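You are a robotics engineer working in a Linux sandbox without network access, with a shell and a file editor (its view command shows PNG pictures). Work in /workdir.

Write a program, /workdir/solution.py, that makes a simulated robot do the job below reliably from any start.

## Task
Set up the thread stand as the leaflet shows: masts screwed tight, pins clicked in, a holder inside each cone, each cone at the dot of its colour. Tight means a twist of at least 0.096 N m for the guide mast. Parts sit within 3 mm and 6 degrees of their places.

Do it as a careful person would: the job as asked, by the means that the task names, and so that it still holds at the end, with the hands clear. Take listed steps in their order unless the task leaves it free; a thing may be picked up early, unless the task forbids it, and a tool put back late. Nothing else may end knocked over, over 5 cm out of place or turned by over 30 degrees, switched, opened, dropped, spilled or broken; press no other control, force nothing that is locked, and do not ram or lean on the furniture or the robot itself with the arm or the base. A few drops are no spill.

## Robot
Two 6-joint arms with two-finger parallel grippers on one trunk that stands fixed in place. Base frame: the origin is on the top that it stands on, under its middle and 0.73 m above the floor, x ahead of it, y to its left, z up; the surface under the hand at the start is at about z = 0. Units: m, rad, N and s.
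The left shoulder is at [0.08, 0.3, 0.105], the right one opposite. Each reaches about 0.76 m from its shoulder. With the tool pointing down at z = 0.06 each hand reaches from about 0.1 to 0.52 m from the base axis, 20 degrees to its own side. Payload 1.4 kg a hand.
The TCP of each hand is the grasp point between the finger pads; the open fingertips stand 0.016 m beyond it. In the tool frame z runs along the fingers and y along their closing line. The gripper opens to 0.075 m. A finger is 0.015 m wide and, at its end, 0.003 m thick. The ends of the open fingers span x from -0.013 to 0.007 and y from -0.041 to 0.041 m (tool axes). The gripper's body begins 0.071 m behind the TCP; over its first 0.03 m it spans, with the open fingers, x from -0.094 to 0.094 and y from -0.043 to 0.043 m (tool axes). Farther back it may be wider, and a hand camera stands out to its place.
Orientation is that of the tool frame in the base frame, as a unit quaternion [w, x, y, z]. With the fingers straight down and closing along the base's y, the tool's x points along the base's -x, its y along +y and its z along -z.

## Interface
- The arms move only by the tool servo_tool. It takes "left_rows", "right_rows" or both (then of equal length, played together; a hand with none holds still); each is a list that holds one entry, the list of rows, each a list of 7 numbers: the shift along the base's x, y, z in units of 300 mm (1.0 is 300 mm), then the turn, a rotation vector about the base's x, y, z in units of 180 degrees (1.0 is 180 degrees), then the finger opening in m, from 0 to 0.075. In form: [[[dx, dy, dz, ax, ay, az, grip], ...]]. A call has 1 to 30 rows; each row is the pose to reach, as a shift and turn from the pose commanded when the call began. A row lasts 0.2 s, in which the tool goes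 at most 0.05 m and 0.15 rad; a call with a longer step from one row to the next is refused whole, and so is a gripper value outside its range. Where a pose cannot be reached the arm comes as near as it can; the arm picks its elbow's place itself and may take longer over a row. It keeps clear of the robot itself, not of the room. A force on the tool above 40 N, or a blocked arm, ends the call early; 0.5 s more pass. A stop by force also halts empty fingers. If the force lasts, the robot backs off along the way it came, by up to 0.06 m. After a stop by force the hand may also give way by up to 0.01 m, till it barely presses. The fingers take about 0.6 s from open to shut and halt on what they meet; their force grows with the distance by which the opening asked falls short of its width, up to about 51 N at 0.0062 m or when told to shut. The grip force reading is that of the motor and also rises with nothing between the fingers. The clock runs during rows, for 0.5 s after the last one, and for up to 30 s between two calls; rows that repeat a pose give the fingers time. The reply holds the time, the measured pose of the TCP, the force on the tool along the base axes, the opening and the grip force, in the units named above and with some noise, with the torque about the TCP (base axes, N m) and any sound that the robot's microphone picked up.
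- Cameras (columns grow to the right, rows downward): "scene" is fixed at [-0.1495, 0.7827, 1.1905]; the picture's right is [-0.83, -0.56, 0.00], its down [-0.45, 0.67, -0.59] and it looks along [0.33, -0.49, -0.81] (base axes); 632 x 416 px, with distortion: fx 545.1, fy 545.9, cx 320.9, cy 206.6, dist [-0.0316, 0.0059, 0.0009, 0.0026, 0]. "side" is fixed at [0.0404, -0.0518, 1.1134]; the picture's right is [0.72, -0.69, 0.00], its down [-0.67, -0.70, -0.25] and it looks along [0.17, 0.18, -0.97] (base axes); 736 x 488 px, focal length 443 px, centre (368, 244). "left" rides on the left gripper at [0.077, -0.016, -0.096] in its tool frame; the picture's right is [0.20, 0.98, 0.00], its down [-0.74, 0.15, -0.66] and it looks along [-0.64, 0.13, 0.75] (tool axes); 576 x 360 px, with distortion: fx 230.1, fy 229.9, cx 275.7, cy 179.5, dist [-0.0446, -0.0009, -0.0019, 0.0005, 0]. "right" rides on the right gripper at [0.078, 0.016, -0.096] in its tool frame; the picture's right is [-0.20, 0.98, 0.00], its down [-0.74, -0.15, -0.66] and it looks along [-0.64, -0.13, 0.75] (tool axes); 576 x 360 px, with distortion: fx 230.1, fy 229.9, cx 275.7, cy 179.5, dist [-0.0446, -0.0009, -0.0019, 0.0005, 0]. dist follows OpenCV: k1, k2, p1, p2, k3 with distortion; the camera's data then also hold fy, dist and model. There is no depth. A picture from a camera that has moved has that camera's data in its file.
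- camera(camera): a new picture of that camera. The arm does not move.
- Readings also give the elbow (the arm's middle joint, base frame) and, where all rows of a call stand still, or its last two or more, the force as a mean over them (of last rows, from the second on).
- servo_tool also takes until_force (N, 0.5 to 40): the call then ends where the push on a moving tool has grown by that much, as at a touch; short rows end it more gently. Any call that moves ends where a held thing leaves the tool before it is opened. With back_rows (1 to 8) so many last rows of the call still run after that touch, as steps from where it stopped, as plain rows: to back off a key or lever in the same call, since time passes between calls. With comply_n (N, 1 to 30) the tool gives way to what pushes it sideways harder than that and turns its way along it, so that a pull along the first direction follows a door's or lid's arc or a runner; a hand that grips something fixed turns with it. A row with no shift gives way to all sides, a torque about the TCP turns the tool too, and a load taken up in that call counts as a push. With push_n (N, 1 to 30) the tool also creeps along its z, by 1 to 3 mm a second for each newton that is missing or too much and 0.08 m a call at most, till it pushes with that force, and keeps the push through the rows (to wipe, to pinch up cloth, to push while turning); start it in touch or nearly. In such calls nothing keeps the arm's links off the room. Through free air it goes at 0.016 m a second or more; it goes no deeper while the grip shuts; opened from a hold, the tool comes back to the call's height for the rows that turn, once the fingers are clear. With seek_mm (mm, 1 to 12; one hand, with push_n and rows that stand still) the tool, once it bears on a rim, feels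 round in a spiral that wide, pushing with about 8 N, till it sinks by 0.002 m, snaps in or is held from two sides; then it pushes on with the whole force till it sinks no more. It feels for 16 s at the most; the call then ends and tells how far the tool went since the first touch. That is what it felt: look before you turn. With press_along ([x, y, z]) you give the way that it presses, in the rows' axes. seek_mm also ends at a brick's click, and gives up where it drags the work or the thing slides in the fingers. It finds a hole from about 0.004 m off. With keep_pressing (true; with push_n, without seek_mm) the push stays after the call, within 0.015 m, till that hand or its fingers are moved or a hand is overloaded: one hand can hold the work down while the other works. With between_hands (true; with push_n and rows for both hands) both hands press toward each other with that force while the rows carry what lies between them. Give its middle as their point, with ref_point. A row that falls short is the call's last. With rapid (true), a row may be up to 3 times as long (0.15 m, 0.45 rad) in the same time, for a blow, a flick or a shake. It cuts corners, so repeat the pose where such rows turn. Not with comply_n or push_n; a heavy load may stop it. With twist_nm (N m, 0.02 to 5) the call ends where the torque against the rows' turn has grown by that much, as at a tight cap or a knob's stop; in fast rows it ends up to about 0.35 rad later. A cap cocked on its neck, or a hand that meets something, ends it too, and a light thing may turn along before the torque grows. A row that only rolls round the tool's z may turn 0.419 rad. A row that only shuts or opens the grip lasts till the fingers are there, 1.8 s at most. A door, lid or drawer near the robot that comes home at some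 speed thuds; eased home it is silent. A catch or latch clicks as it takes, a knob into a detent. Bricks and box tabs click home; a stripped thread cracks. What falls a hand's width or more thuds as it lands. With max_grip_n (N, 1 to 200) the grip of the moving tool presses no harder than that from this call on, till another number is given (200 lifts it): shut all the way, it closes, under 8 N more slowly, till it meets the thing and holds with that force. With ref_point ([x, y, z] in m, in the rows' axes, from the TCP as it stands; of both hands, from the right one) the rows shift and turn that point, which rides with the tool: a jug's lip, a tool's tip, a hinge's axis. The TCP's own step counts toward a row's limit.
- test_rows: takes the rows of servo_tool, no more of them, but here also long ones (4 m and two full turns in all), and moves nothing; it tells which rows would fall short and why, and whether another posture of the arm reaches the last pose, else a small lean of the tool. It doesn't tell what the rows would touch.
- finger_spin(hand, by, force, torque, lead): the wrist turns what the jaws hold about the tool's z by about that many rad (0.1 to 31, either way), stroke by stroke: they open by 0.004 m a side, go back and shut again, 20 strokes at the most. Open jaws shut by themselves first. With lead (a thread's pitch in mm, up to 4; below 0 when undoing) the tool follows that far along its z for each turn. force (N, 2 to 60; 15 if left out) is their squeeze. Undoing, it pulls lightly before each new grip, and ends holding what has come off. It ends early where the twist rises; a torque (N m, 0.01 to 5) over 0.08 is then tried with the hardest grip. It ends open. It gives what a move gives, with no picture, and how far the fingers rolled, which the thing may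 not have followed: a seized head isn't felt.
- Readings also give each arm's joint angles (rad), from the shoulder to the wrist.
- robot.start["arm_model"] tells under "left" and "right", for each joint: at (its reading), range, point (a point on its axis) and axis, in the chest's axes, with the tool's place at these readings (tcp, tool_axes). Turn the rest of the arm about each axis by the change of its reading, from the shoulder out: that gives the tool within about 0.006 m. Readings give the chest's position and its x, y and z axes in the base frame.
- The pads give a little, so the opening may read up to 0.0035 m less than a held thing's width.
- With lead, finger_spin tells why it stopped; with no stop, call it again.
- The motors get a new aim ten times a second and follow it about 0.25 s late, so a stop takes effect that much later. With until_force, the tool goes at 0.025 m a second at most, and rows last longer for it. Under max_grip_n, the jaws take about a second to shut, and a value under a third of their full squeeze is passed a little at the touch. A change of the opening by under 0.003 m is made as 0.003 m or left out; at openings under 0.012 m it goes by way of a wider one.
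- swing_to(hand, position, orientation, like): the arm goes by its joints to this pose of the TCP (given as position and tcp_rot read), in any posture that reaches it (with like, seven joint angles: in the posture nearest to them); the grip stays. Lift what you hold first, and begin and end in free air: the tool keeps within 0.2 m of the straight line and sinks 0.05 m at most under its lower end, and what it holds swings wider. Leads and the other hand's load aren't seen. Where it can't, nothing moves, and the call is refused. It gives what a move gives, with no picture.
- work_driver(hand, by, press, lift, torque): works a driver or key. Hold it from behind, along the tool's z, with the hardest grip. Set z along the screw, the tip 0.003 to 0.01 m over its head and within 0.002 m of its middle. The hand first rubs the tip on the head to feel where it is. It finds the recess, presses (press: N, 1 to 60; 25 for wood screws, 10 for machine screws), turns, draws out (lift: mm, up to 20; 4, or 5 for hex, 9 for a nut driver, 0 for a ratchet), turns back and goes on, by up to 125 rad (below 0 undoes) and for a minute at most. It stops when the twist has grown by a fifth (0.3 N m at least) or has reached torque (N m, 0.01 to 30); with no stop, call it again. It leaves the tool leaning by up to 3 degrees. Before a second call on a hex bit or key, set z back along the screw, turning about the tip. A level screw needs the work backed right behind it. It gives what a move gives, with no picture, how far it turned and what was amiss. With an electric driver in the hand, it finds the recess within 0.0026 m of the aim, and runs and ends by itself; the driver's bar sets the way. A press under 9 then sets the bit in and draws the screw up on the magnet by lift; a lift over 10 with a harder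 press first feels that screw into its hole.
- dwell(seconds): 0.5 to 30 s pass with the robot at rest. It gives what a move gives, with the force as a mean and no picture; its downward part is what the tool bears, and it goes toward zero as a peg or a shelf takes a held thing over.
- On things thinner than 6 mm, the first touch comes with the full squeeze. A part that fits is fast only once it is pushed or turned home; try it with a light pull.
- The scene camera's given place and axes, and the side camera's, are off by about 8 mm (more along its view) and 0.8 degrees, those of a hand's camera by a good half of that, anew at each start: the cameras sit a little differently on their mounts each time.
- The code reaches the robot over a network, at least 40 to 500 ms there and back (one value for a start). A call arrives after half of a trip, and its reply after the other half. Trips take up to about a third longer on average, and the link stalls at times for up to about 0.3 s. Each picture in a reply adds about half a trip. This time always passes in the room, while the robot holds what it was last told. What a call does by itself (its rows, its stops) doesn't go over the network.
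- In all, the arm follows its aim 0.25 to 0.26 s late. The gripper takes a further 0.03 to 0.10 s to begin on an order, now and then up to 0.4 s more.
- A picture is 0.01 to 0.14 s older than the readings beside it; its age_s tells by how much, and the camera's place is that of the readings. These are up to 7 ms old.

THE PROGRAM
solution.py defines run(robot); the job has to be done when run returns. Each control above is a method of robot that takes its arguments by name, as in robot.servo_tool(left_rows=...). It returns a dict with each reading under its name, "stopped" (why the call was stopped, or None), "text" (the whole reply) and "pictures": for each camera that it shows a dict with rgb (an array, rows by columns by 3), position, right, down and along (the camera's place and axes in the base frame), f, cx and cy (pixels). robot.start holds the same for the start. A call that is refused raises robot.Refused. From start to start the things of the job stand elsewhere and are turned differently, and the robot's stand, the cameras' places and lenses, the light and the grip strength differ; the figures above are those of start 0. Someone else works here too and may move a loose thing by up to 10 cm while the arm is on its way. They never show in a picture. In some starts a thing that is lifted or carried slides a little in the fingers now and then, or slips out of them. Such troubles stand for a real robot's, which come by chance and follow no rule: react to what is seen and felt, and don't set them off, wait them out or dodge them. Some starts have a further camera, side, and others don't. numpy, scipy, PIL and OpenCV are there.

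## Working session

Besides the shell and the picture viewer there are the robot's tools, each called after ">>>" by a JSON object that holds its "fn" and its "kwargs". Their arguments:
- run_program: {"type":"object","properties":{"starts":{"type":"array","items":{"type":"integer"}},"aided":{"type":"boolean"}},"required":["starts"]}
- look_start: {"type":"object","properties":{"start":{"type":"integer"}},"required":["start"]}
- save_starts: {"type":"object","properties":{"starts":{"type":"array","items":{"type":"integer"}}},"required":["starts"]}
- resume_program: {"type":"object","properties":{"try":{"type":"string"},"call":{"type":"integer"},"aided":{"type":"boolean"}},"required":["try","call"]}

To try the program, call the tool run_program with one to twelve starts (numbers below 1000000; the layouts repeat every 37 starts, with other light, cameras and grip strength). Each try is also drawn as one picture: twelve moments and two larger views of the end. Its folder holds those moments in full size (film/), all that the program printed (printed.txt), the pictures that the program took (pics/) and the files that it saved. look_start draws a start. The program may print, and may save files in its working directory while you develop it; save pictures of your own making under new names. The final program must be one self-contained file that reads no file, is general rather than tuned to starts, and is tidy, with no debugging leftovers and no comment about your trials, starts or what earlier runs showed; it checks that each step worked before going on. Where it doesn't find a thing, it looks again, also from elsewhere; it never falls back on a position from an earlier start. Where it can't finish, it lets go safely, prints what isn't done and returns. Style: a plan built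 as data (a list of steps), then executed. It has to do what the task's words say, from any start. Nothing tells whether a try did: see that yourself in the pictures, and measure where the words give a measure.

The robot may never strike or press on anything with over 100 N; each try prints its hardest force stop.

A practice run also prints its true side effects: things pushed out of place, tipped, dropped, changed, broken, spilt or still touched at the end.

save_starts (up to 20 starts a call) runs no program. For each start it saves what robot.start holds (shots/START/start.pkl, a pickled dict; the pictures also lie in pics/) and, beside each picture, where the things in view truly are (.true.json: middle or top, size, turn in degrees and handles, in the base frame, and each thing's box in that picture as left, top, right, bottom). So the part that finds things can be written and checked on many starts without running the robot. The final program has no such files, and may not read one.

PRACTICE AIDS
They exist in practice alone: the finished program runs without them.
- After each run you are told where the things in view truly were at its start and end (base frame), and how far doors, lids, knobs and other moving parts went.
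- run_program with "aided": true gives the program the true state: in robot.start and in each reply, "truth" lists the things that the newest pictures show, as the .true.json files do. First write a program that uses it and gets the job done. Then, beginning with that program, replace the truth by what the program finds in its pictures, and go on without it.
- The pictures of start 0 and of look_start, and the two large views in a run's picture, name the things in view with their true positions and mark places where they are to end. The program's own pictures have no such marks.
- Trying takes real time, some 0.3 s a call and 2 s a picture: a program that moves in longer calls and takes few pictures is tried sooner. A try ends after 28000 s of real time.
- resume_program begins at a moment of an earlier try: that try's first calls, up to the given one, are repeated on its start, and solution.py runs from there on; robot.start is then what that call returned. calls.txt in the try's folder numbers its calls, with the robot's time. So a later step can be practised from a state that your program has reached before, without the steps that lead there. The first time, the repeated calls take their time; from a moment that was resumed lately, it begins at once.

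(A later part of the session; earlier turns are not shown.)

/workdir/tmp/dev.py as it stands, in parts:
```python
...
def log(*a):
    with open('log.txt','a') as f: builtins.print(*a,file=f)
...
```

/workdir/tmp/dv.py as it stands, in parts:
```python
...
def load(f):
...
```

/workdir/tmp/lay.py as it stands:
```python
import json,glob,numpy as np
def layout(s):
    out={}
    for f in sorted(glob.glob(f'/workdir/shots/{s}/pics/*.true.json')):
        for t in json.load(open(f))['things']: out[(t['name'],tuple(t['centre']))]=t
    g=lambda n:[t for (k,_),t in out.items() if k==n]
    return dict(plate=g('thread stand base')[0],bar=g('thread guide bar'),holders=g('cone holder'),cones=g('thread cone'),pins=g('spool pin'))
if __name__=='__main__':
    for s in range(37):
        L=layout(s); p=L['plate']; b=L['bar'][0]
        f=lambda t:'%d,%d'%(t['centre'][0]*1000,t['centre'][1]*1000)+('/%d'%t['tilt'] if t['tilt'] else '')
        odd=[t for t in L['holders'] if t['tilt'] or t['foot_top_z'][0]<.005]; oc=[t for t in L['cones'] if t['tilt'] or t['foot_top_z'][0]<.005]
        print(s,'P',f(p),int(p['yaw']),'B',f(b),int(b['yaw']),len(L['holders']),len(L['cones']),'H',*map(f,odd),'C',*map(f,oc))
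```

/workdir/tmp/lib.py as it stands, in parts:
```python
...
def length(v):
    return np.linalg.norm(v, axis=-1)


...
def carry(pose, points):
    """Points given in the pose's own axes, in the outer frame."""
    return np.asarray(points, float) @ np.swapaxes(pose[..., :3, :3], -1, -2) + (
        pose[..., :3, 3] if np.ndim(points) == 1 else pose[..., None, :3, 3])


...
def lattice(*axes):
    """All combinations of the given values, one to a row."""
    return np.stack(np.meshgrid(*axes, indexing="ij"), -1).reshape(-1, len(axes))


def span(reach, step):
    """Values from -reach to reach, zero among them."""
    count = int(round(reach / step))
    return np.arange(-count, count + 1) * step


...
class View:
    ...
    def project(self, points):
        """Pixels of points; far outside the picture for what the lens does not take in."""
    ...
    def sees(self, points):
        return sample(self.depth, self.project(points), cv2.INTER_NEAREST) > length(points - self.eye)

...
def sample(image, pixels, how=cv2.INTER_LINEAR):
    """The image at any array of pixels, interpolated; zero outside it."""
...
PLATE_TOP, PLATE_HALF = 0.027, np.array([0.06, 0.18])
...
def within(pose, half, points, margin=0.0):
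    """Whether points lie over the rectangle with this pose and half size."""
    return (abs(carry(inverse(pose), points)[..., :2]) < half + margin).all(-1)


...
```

```bash
cd /workdir && grep -E "^ +v[0-9]+ " runs/039_start193/log.txt | head -60 | sed -E 's/ +/ /g' | cut -c1-110; cat tmp/mv.py; sed -n 1,135p src/c_view.py
```

```text
 v0 l t17 eye [ 72 94 378] doubt 355>355.2 plate 0/0 mat 0/0 UNPOSED
 v1 l t22 eye [ 13 -60 258] doubt 355>354.8 plate 0/0 mat 0/0 UNPOSED
 v2 l t29 eye [161 429 296] doubt 375>5.8 plate 261/261 mat 31/42 
 v3 l t33 eye [146 226 312] doubt 29>5.1 plate 263/263 mat 2/31 
 v4 l t39 eye [204 438 281] doubt 8>4.6 plate 225/225 mat 1/13 
 v5 l t43 eye [367 270 311] doubt 14>4.5 plate 176/176 mat 4/12 
 v6 l t53 eye [132 21 293] doubt 10>4.8 plate 233/233 mat 0/2 
 v7 r t64 eye [137 83 337] doubt 70>10.2 plate 218/224 mat 78/133 
 v8 r t67 eye [236 164 337] doubt 14>6.0 plate 198/206 mat 140/192 
 v9 r t71 eye [134 32 266] doubt 14>4.4 plate 249/251 mat 84/133 
 v10 r t77 eye [304 -29 278] doubt 9>4.4 plate 244/273 mat 69/115 
 v11 r t85 eye [ 9 185 248] doubt 8>4.6 plate 244/249 mat 55/67 
 v12 l t96 eye [321 411 246] doubt 6>5.5 plate 0/0 mat 9/17 
 v13 r t106 eye [ 127 -141 328] doubt 9>7.1 plate 0/0 mat 68/79 
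 v14 l t117 eye [135 453 273] doubt 6>5.4 plate 0/0 mat 22/25 
 v15 r t127 eye [300 -72 313] doubt 6>5.5 plate 0/0 mat 90/93 
 v16 r t131 eye [ 353 -215 278] doubt 7>7.2 plate 0/0 mat 5/7 
 v17 l t142 eye [181 322 287] doubt 5>5.1 plate 8/8 mat 39/46 
 v18 r t150 eye [ 116 -260 231] doubt 8>7.1 plate 0/0 mat 36/44 
 v19 l t160 eye [-84 114 308] doubt 6>5.5 plate 69/69 mat 0/0 
 v20 l t184 eye [313 669 310] doubt 6>6.0 plate 0/0 mat 16/16 
 v21 l t192 eye [495 456 249] doubt 6>5.6 plate 0/0 mat 17/25 
 v22 l t196 eye [305 415 300] doubt 4>4.3 plate 0/0 mat 65/66 
 v23 l t200 eye [446 337 310] doubt 4>3.9 plate 138/149 mat 31/48 
 v24 r t210 eye [ 18 -57 314] doubt 5>4.6 plate 102/103 mat 83/101 
 v25 l t222 eye [202 90 231] doubt 4>4.5 plate 0/0 mat 1/8 
 v26 l t226 eye [261 -75 284] doubt 5>5.5 plate 0/0 mat 0/3 
 v27 r t241 eye [ 5 -205 288] doubt 6>5.6 plate 1/1 mat 83/91 
 v28 l t252 eye [383 86 320] doubt 4>3.7 plate 93/104 mat 11/19 
 v29 l t261 eye [432 259 301] doubt 4>3.7 plate 30/30 mat 14/22 
 v30 l t264 eye [377 372 303] doubt 3>3.2 plate 68/68 mat 14/19 
 v31 l t273 eye [467 131 283] doubt 4>4.0 plate 33/50 mat 2/16 
 v32 l t277 eye [ 345 -154 324] doubt 5>4.9 plate 16/16 mat 13/15 
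 v33 r t286 eye [ 256 -356 278] doubt 6>5.5 plate 0/0 mat 131/166 
 v34 r t294 eye [450 -40 276] doubt 5>4.7 plate 0/0 mat 54/56 
 v35 l t306 eye [428 433 273] doubt 4>3.9 plate 0/0 mat 50/57 
 v36 r t317 eye [ 29 -56 308] doubt 4>4.1 plate 51/51 mat 95/136 
 v37 l t327 eye [144 93 270] doubt 4>4.1 plate 0/0 mat 6/16 
 v38 l t337 eye [426 349 188] doubt 3>3.2 plate 72/72 mat 7/25 
 v39 l t339 eye [426 365 161] doubt 3>3.1 plate 69/69 mat 12/40 
 v40 l t355 eye [150 347 207] doubt 3>2.7 plate 75/75 mat 38/42 
 v41 l t377 eye [173 333 216] doubt 3>2.5 plate 91/91 mat 25/27 
 v42 l t382 eye [266 395 230] doubt 3>2.9 plate 61/61 mat 23/24 
 v43 l t385 eye [293 395 220] doubt 3>2.4 plate 128/128 mat 12/25 
 v44 l t530 eye [426 190 186] doubt 6>5.9 plate 0/0 mat 0/17 
 v45 l t532 eye [424 211 158] doubt 6>5.3 plate 5/5 mat 5/31 
 v46 l t548 eye [144 149 210] doubt 5>2.9 plate 105/105 mat 18/36 
 v47 l t575 eye [156 167 205] doubt 3>2.5 plate 114/115 mat 17/37 
 v48 l t582 eye [209 46 227] doubt 3>2.3 plate 182/182 mat 25/33 
 v49 l t585 eye [195 22 217] doubt 2>2.5 plate 89/89 mat 17/30 
 v50 l t725 eye [280 24 79] doubt 6>6.0 plate 0/0 mat 7/16 
 v51 l t727 eye [306 8 55] doubt 6>6.0 plate 0/0 mat 14/18 
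 v52 l t744 eye [259 243 82] doubt 5>3.5 plate 65/89 mat 22/59 
 v53 l t784 eye [266 244 83] doubt 3>3.0 plate 66/89 mat 24/51 
 v54 l t834 eye [257 243 82] doubt 3>2.7 plate 66/96 mat 22/57 
 v55 l t898 eye [105 171 54] doubt 4>2.9 plate 129/246 mat 2/7 
 v56 l t939 eye [111 171 56] doubt 3>2.7 plate 144/242 mat 0/4 
 v57 l t990 eye [111 172 55] doubt 3>2.5 plate 153/243 mat 3/9 
 v58 l t1053 eye [239 -79 159] doubt 4>3.6 plate 4/4 mat 1/2 
 v59 l t1066 eye [173 -33 230] doubt 3>2.6 plate 135/137 mat 1/7 
# show views with the mat lines: mv.py RUN cols scale idx...
from dv import *
run,cols,sc=sys.argv[1],int(sys.argv[2]),float(sys.argv[3]); ims=[]
for i in sys.argv[4:]:
    v=load(glob.glob(f'/workdir/runs/{run}*/v{int(i):03d}.pkl')[0])
    pts=[carry(v.mat,MAT_LINES.points[::2]),carry(v.plate,PLATE_OUTLINE.points[::2]),carry(v.mat,rectangle_marks(MAT_HALF,.01).points)]
    pts=[p[(p-v.eye)@v.pose[:3,2]>0.03] for p in pts]
    im=crop(v,(288,180),576,360,sc,pts); cv2.putText(im,i,(4,16),0,.55,(255,255,0),2); ims.append(im)
sheet(ims,cols)
# ---------------------------------------------------------------- pictures

def chroma(log_rgb):
    """A colour without its brightness, as a complex number: its angle is the hue."""
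    return log_rgb @ np.exp(2j * np.pi * np.arange(3) / 3)


class View:
    """One picture with its lens and the pose of its camera.

    depth tells for each pixel how far the sight is free of the things that are known.
    """

    def __init__(self, picture):
        self.raw = np.asarray(picture["rgb"])[..., :3].astype(np.uint8)
        self.focal = np.array([picture["f"], picture.get("fy", picture["f"])])
        self.centre = np.array([picture["cx"], picture["cy"]])
        self.dist = np.array(picture.get("dist", np.zeros(5)), float)
        u, _, v = np.linalg.svd(np.array([picture["right"], picture["down"], picture["along"]]).T)
        self.pose = frame(picture["position"], u @ v)
        self.depth = np.zeros(self.raw.shape[:2], np.float32)
        self.depth[3:-3, 3:-3] = 9
        self.white = np.percentile(self.raw[::4, ::4].reshape(-1, 3), 95, axis=0)

    @property
    def rgb(self):
        """The colours, scaled so that white is 1."""
        return (self.raw + np.float32(2)) / np.float32(self.white + 2)

    @property
    def light(self):
        return np.log(self.rgb @ np.full(3, 1 / 3, np.float32))

    @property
    def whiteness(self):
        return cv2.GaussianBlur(np.minimum.reduce(cv2.split(self.rgb)), (0, 0), 0.6)

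    @property
    def eye(self):
        return self.pose[:3, 3]

    def project(self, points):
        """Pixels of points; far outside the picture for what the lens does not take in."""
        local = (points - self.eye) @ self.pose[:3, :3]
        depth = np.maximum(local[..., 2], 1e-3)
        x, y = np.clip(local[..., 0] / depth, -2, 2), np.clip(local[..., 1] / depth, -1.5, 1.5)
        k1, k2, p1, p2, k3 = self.dist
        r2 = x * x + y * y
        radial = 1 + np.minimum(r2, 3) * (k1 + np.minimum(r2, 3) * (k2 + np.minimum(r2, 3) * k3))
        bent = np.stack([x * radial + 2 * p1 * x * y + p2 * (r2 + 2 * x * x),
                         y * radial + 2 * p2 * x * y + p1 * (r2 + 2 * y * y)], -1)
        return bent * self.focal + self.centre

    def rays(self, pixels):
        flat = ((np.asarray(pixels, float) - self.centre) / self.focal).reshape(-1, 1, 2)
        flat = (cv2.undistortPoints(flat, np.eye(3), self.dist) if len(flat) else flat)[:, 0]
        return unit(np.c_[flat, np.ones(len(flat))] @ self.pose[:3, :3].T)

    def on_level(self, pixels, z):
        """Where the rays of pixels meet the level z."""
        rays = self.rays(pixels)
        return self.eye + rays * ((z - self.eye[2]) / np.minimum(rays[:, 2:], -0.02))

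    def gradient(self, points, normals):
        """Pixels that each point moves along its normal in the picture, per metre in space."""
        return np.stack([dot(self.project(points + 1e-5 * step) - self.project(points - 1e-5 * step), normals)
                         for step in (X, Y, Z)], -1) / 2e-5

    def across(self, points, along, toward):
        """Pixels of points on lines, and the lines' normals in the picture on the side of toward."""
        pixels = self.project(points)
        tangents = unit(self.project(points + 1e-4 * along) - pixels)
        normals = tangents[..., ::-1] * [-1, 1]
        side = np.sign(dot(self.project(points + 1e-4 * toward) - pixels, normals))
        return pixels, normals * side[..., None]

    def sees(self, points):
        return sample(self.depth, self.project(points), cv2.INTER_NEAREST) > length(points - self.eye)

    def hide_hull(self, corners, grow):
        """Leave out the pixels of a convex body close to the camera."""
        hull = cv2.convexHull(np.round(self.project(corners)).astype(np.int32))
        cv2.fillConvexPoly(self.depth, hull, 0)
        cv2.polylines(self.depth, [hull], True, 0, 2 * grow + 1)

    def hide_behind(self, spheres):
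        """Leave out what lies behind these spheres."""
        ahead = (spheres[:, :3] - self.eye) @ self.pose[:3, 2]
        spheres, ahead = spheres[ahead > 2 * spheres[:, 3]], ahead[ahead > 2 * spheres[:, 3]]
        ends, depth = length(spheres[:, :3] - self.eye) + 2 * spheres[:, 3], np.full_like(self.depth, 9)
        pixels, sizes = self.project(spheres[:, :3]), self.focal[0] * spheres[:, 3] / ahead
        for i in np.argsort(-ends):
            cv2.circle(depth, np.round(pixels[i]).astype(int).tolist(), int(sizes[i]), ends[i], -1)
        self.depth = np.minimum(self.depth, depth)


def sample(image, pixels, how=cv2.INTER_LINEAR):
    """The image at any array of pixels, interpolated; zero outside it."""
    pixels = np.asarray(pixels, np.float32)
    count, width = pixels.size // 2, 1024
    rows = np.zeros(((count // width + 1) * width, 2), np.float32)
    rows[:count] = pixels.reshape(-1, 2)
    values = cv2.remap(image, rows.reshape(-1, width, 2), None, how)
    return values.reshape((-1,) + image.shape[2:])[:count].reshape(pixels.shape[:-1] + image.shape[2:])


def profiles(image, pixels, normals, reach, smear=0.0):
    """The image along each normal in quarter pixels, averaged sideways by smear pixels."""
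    steps = span(reach, 0.25)[:, None, None] * normals[:, None, None]
    sideways = span(smear, 1.5)[:, None] * (normals[:, ::-1] * [-1, 1])[:, None, None]
    return sample(image, pixels[:, None, None] + steps + sideways).mean(2)


def peaks(response):
    """The offset in pixels and the height of the strongest peak in each profile."""
    offsets = (np.arange(response.shape[1]) - response.shape[1] // 2) * 0.25
    best, height = response.argmax(1), response.max(1)
    weight = np.clip(response - 0.5 * height[:, None], 0, None) * (abs(offsets - offsets[best, None]) < 2)
    inside = (best > 0) & (best < len(offsets) - 1)
    return weight @ offsets / (weight.sum(1) + 1e-9), height * inside


def find_edges(image, pixels, normals, reach):
    """The steps from bright to dark along the normals: offsets and heights."""
    values = profiles(image, pixels, normals, reach + 0.5)
    return peaks(values[:, :-4] - values[:, 4:])


def find_ridges(image, pixels, normals, reach):
    """The thin bright lines across the normals: offsets and heights."""
    values = profiles(image, pixels, normals, reach + 2, smear=3)
    before, middle, after = values[:, :-16], values[:, 8:-8], values[:, 16:]
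    return peaks(middle - (before + after) / 2 - abs(before - after) / 4)
```

```bash
cd /workdir && python3 tmp/mv.py 039_start193 2 1 3 8 55 59 52 66
```

```text
Traceback (most recent call last):
  File "/workdir/tmp/mv.py", line 6, in <module>
    pts=[carry(v.mat,MAT_LINES.points[::2]),carry(v.plate,PLATE_OUTLINE.points[::2]),carry(v.mat,rectangle_marks(MAT_HALF,.01).points)]
         ~~~~~^^^^^^^^^^^^^^^^^^^^^^^^^^^^^
  File "/workdir/tmp/lib.py", line 69, in carry
    return np.asarray(points, float) @ np.swapaxes(pose[..., :3, :3], -1, -2) + (
                                                   ~~~~^^^^^^^^^^^^^
TypeError: 'NoneType' object is not subscriptable
```

View /workdir/tmp/m.png

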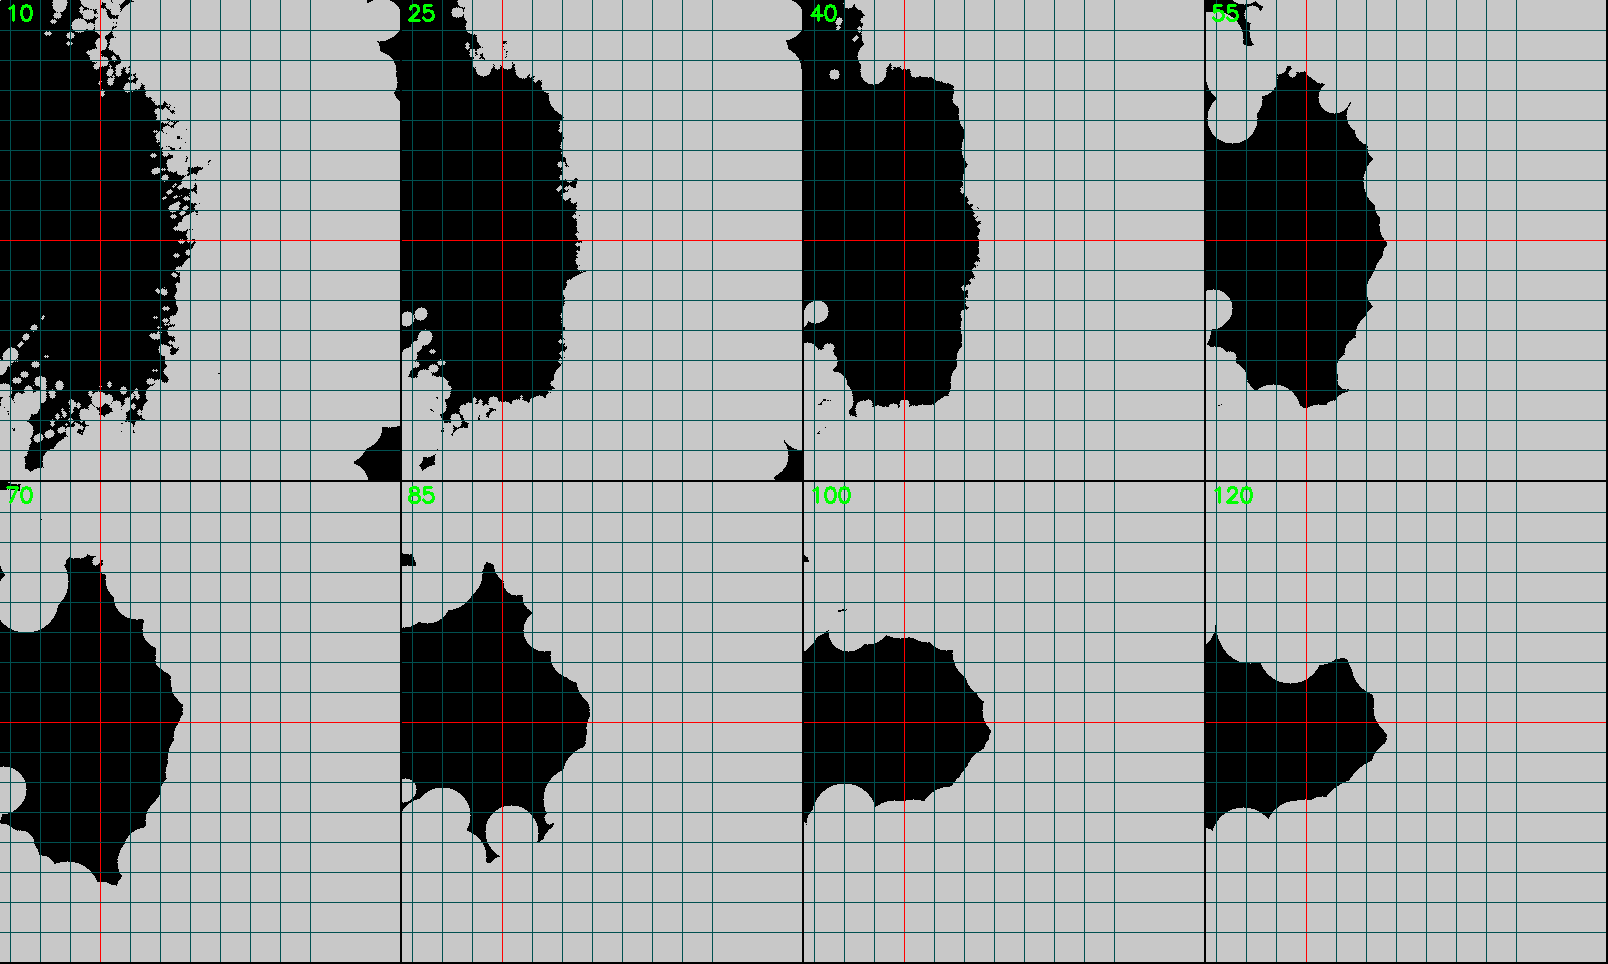

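```bash
cd /workdir && python3 tmp/mv.py 039_start193 2 1 19 8 55 59 52 66 && cat > tmp/a_.py <<'E'
from dv import *
np.set_printoptions(precision=2)
for i in (19,8,55,59,52,66,25,26,31,22):
    v=load(f'/workdir/runs/039_start193/v{i:03d}.pkl')
    P=carry(v.mat,lattice(span(.125,.05),np.arange(17)*.05-.4,[0]))
    P=P[v.sees(P)&~within(v.plate,PLATE_HALF,P,.03)&(length(P-v.eye)<.42)]
    c=np.log(sample(cv2.blur(v.rgb,(3,3)),v.project(P)))
    print(i,v.hand,v.white,len(P),'r-g',np.percentile(c[:,0]-c[:,1],[10,50,90]),'g-b',np.percentile(c[:,1]-c[:,2],[10,50,90]),'g',np.percentile(c[:,1],[10,50,90]))
E
python3 tmp/a_.py
```

```text
Traceback (most recent call last):
  File "/workdir/tmp/a_.py", line 8, in <module>
    print(i,v.hand,v.white,len(P),'r-g',np.percentile(c[:,0]-c[:,1],[10,50,90]),'g-b',np.percentile(c[:,1]-c[:,2],[10,50,90]),'g',np.percentile(c[:,1],[10,50,90]))
                                        ~~~~~~~~~~~~~^^^^^^^^^^^^^^^^^^^^^^^^^^
IndexError: index -1 is out of bounds for axis 0 with size 0
```

View /workdir/tmp/m.png

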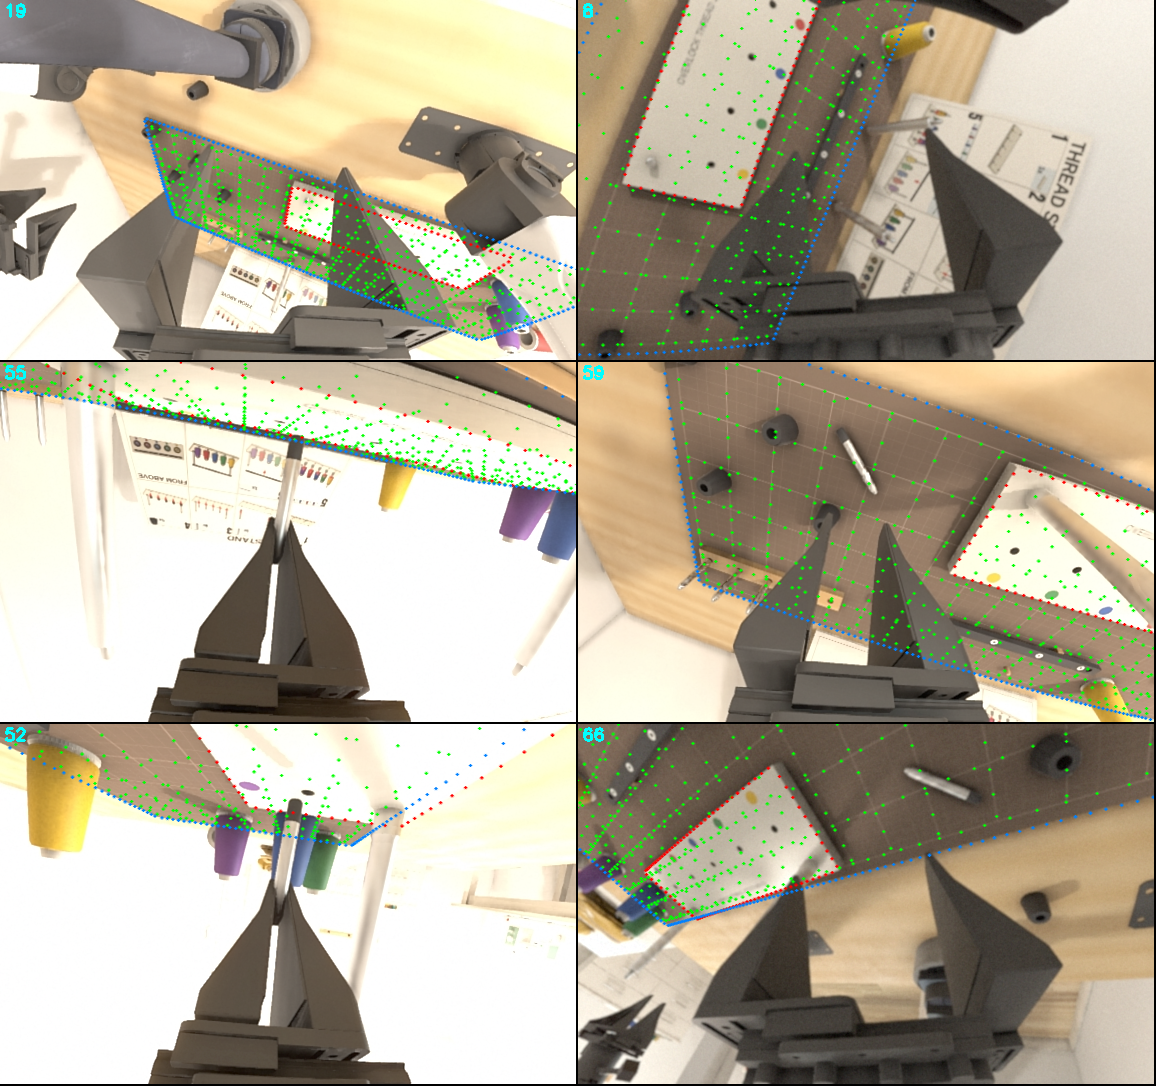

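```bash
cd /workdir && cat > tmp/a_.py <<'E'
from dv import *
np.set_printoptions(precision=2)
runs=sorted(r for r in glob.glob('/workdir/runs/03[5689]_start*'))
for r in runs:
    fs=sorted(glob.glob(r+'/v*.pkl'))[8:48]
    D={'left':[], 'right':[]}; W={}; PL={'left':[], 'right':[]}
    for f in fs:
        v=load(f)
        if v.mat is None: continue
        P=carry(v.mat,lattice(span(.125,.05),np.arange(17)*.05-.4,[0]))
        P=P[v.sees(P)&~within(v.plate,PLATE_HALF,P,.03)&(length(P-v.eye)<.42)]
        if len(P)>10: D[v.hand].append(np.median(sample(cv2.blur(v.raw,(3,3)),v.project(P)),0)); W[v.hand]=v.white
        P=carry(v.plate,lattice(span(.05,.01),span(.17,.01),[0])); P=P[v.sees(P)]
        if len(P)>100: PL[v.hand].append(np.median(sample(v.raw,v.project(P)),0))
    s=r[-12:]
    for h in D:
        if D[h]:
            m=np.median(D[h],0); c=np.log((m+2)/(W[h]+2)); sd=np.log(np.array(D[h])[:,1]).std()
            s+=f' |{h[0]} W{W[h].astype(int)} M{m.astype(int)} rg{c[0]-c[1]:.2f} gb{c[1]-c[2]:5.2f} g{c[1]:.2f}±{sd:.2f}'
    print(s)
E
python3 tmp/a_.py; grep -n "mat_coloured\|\.white\b\|whites" src/*.py
```

```text
035_start100 |l W[207 187 163] M[100  78  62] rg0.15 gb 0.09 g-0.86±0.13 |r W[221 190 162] M[81 59 45] rg0.16 gb 0.10 g-1.15±0.08
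035_start104 |l W[224 212 197] M[124  99  87] rg0.16 gb 0.06 g-0.75±0.04 |r W[254 240 221] M[118  95  81] rg0.16 gb 0.07 g-0.91±0.17
/035_start74 |l W[191 172 150] M[107  83  66] rg0.14 gb 0.08 g-0.71±0.16 |r W[188 181 163] M[75 62 51] rg0.15 gb 0.09 g-1.05±0.12
/035_start76 |l W[209 189 162] M[86 68 53] rg0.13 gb 0.09 g-1.00±0.18 |r W[238 213 185] M[84 66 53] rg0.12 gb 0.07 g-1.14±0.09
/035_start82 |l W[207 186 165] M[87 67 53] rg0.14 gb 0.12 g-1.00±0.13 |r W[224 195 171] M[84 62 50] rg0.16 gb 0.07 g-1.12±0.07
/035_start83 |l W[197 181 161] M[97 76 61] rg0.16 gb 0.10 g-0.85±0.13 |r W[220 202 180] M[74 60 49] rg0.13 gb 0.08 g-1.19±0.09
/035_start86 |l W[201 192 169] M[90 72 57] rg0.18 gb 0.10 g-0.96±0.20 |r W[202 177 149] M[79 61 46] rg0.12 gb 0.10 g-1.04±0.14
/035_start89 |l W[219 200 181] M[106  82  69] rg0.16 gb 0.07 g-0.88±0.15 |r W[183 162 144] M[90 68 56] rg0.15 gb 0.08 g-0.84±0.10
036_start111 |l W[235 213 186] M[122  93  78] rg0.17 gb 0.04 g-0.82±0.21 |r W[171 168 155] M[79 67 54] rg0.15 gb 0.13 g-0.90±0.14
036_start112 |l W[201 187 169] M[94 75 62] rg0.15 gb 0.08 g-0.90±0.18 |r W[230 213 199] M[71 57 49] rg0.13 gb 0.08 g-1.28±0.17
036_start113 |l W[215 198 181] M[92 74 61] rg0.14 gb 0.09 g-0.97±0.18 |r W[156 148 137] M[73 61 51] rg0.13 gb 0.08 g-0.87±0.14
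036_start116 |l W[241 223 194] M[113  88  71] rg0.17 gb 0.06 g-0.92±0.12 |r W[192 185 164] M[109  91  75] rg0.13 gb 0.08 g-0.69±0.10
036_start120 |l W[208 186 161] M[102  78  62] rg0.15 gb 0.09 g-0.85±0.14 |r W[218 193 163] M[83 63 47] rg0.15 gb 0.12 g-1.10±0.10
036_start126 |l W[211 187 165] M[105  80  64] rg0.15 gb 0.09 g-0.83±0.17 |r W[192 169 148] M[78 60 46] rg0.13 gb 0.12 g-1.01±0.12
036_start127 |l W[197 182 168] M[86 69 59] rg0.14 gb 0.06 g-0.95±0.14 |r W[152 152 148] M[72 63 56] rg0.13 gb 0.09 g-0.86±0.12
036_start137 |l W[206 201 193] M[85 72 64] rg0.14 gb 0.07 g-1.01±0.21 |r W[175 167 158] M[82 68 59] rg0.13 gb 0.09 g-0.87±0.08
036_start139 |l W[171 156 133] M[77 60 45] rg0.15 gb 0.12 g-0.94±0.13 |r W[203 183 157] M[80 63 49] rg0.13 gb 0.09 g-1.05±0.09
036_start141 |l W[201 175 152] M[110  81  65] rg0.15 gb 0.08 g-0.75±0.04 |r W[255 241 212] M[124  97  79] rg0.19 gb 0.07 g-0.90±0.09
038_start116 |l W[241 222 194] M[111  87  68] rg0.16 gb 0.10 g-0.92±0.15 |r W[193 185 165] M[108  91  75] rg0.12 gb 0.07 g-0.69±0.15
038_start120 |l W[225 201 174] M[100  77  61] rg0.14 gb 0.09 g-0.94±0.14 |r W[213 188 159] M[92 70 52] rg0.14 gb 0.12 g-0.97±0.15
038_start141 |l W[193 168 146] M[113  85  68] rg0.15 gb 0.08 g-0.67±0.05 |r W[254 245 216] M[114  87  72] rg0.23 gb 0.06 g-1.02±0.11
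038_start148 |l W[184 167 145] M[106  83  66] rg0.14 gb 0.08 g-0.69±0.22 |r W[219 197 169] M[87 68 52] rg0.13 gb 0.11 g-1.04±0.18
038_start151 |l W[168 154 138] M[70 53 53] rg0.17 gb-0.11 g-1.03±0.08 |r W[222 193 170] M[87 66 53] rg0.13 gb 0.09 g-1.05±0.08
038_start163 |l W[192 173 153] M[113  88  72] rg0.14 gb 0.07 g-0.66±0.21 |r W[204 190 170] M[92 75 61] rg0.13 gb 0.09 g-0.91±0.12
038_start168 |l W[220 200 177] M[117  91  76] rg0.16 gb 0.05 g-0.78±0.18 |r W[231 214 196] M[94 76 65] rg0.13 gb 0.06 g-1.02±0.11
038_start176 |l W[119 112 103] M[48 38 32] rg0.16 gb 0.07 g-1.05±0.17 |r W[216 195 174] M[84 66 53] rg0.13 gb 0.09 g-1.06±0.13
038_start177 |l W[181 172 156] M[92 75 64] rg0.15 gb 0.06 g-0.82±0.14 |r W[210 199 183] M[86 72 61] rg0.12 gb 0.08 g-1.00±0.08
038_start182 |l W[193 163 138] M[87 62 46] rg0.16 gb 0.12 g-0.94±0.14 |r W[204 191 170] M[94 75 62] rg0.16 gb 0.07 g-0.92±0.09
039_start185 |l W[180 163 142] M[93 70 55] rg0.18 gb 0.09 g-0.83±0.17 |r W[215 196 174] M[74 58 46] rg0.15 gb 0.11 g-1.19±0.09
039_start190 |l W[219 202 181] M[106  84  70] rg0.15 gb 0.07 g-0.86±0.14 |r W[214 195 174] M[92 73 59] rg0.13 gb 0.09 g-0.97±0.10
039_start193 |l W[255 255 255] M[153 121  96] rg0.23 gb 0.23 g-0.73±0.22 |r W[248 235 208] M[90 72 59] rg0.16 gb 0.07 g-1.16±0.13
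039_start194 |l W[206 191 171] M[98 78 65] rg0.15 gb 0.08 g-0.87±0.11 |r W[194 178 156] M[87 69 57] rg0.14 gb 0.05 g-0.93±0.11
039_start200 |l W[174 161 140] M[81 64 50] rg0.15 gb 0.09 g-0.90±0.22 |r W[223 207 182] M[103  83  68] rg0.14 gb 0.07 g-0.90±0.10
039_start204 |l W[191 174 153] M[91 71 58] rg0.15 gb 0.07 g-0.88±0.12 |r W[187 170 155] M[71 55 46] rg0.15 gb 0.09 g-1.09±0.06
039_start211 |l W[220 201 177] M[97 74 61] rg0.17 gb 0.06 g-0.98±0.12 |r W[206 185 166] M[82 63 51] rg0.15 gb 0.10 g-1.06±0.09
039_start215 |l W[158 144 129] M[98 77 64] rg0.15 gb 0.07 g-0.61±0.06 |r W[187 165 146] M[74 56 44] rg0.15 gb 0.10 g-1.06±0.12
src/c_view.py:23:        self.white = np.percentile(self.raw[::4, ::4].reshape(-1, 3), 95, axis=0)
src/c_view.py:28:        return (self.raw + np.float32(2)) / np.float32(self.white + 2)
src/d_model.py:249:            votes = votes + plain * (mat_coloured(colours) - 0.6)
src/d_model.py:303:        good = (heights > 0.04) & (heights < 0.45) & mat_coloured(tint).all(1)
src/d_model.py:304:        view.mat_seen, view.mat_met = mat_coloured(tint).all(1).sum(), (good & (abs(offsets) < 1)).sum()
src/d_model.py:317:def mat_coloured(rgb):
src/d_model.py:375:    on_mat = mat_coloured(cv2.blur(view.rgb, (3, 3))) & (view.depth > 1)
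src/d_model.py:400:        self.whites = {}
src/d_model.py:406:            view.hide_hull(carry(tool, hull), 4 if hand in self.whites else 8)
src/d_model.py:429:        view.white = self.whites.get(hand, view.white)
src/d_model.py:431:            self.find_plate(view, hand, stance, anew=not self.whites)
src/d_model.py:432:        if locator.doubt(hand, stance) > 0.025 or not (hand in self.whites or view.plate_met):
src/d_model.py:434:        if hand not in self.whites:
src/d_model.py:437:            view.white = self.whites[hand] = np.median(colours[colours.sum(1) >= np.median(colours.sum(1))], 0)
src/i_look.py:135:            if self.eyes.whites:
src/i_look.py:138:                if arm.hand in self.eyes.whites:
```

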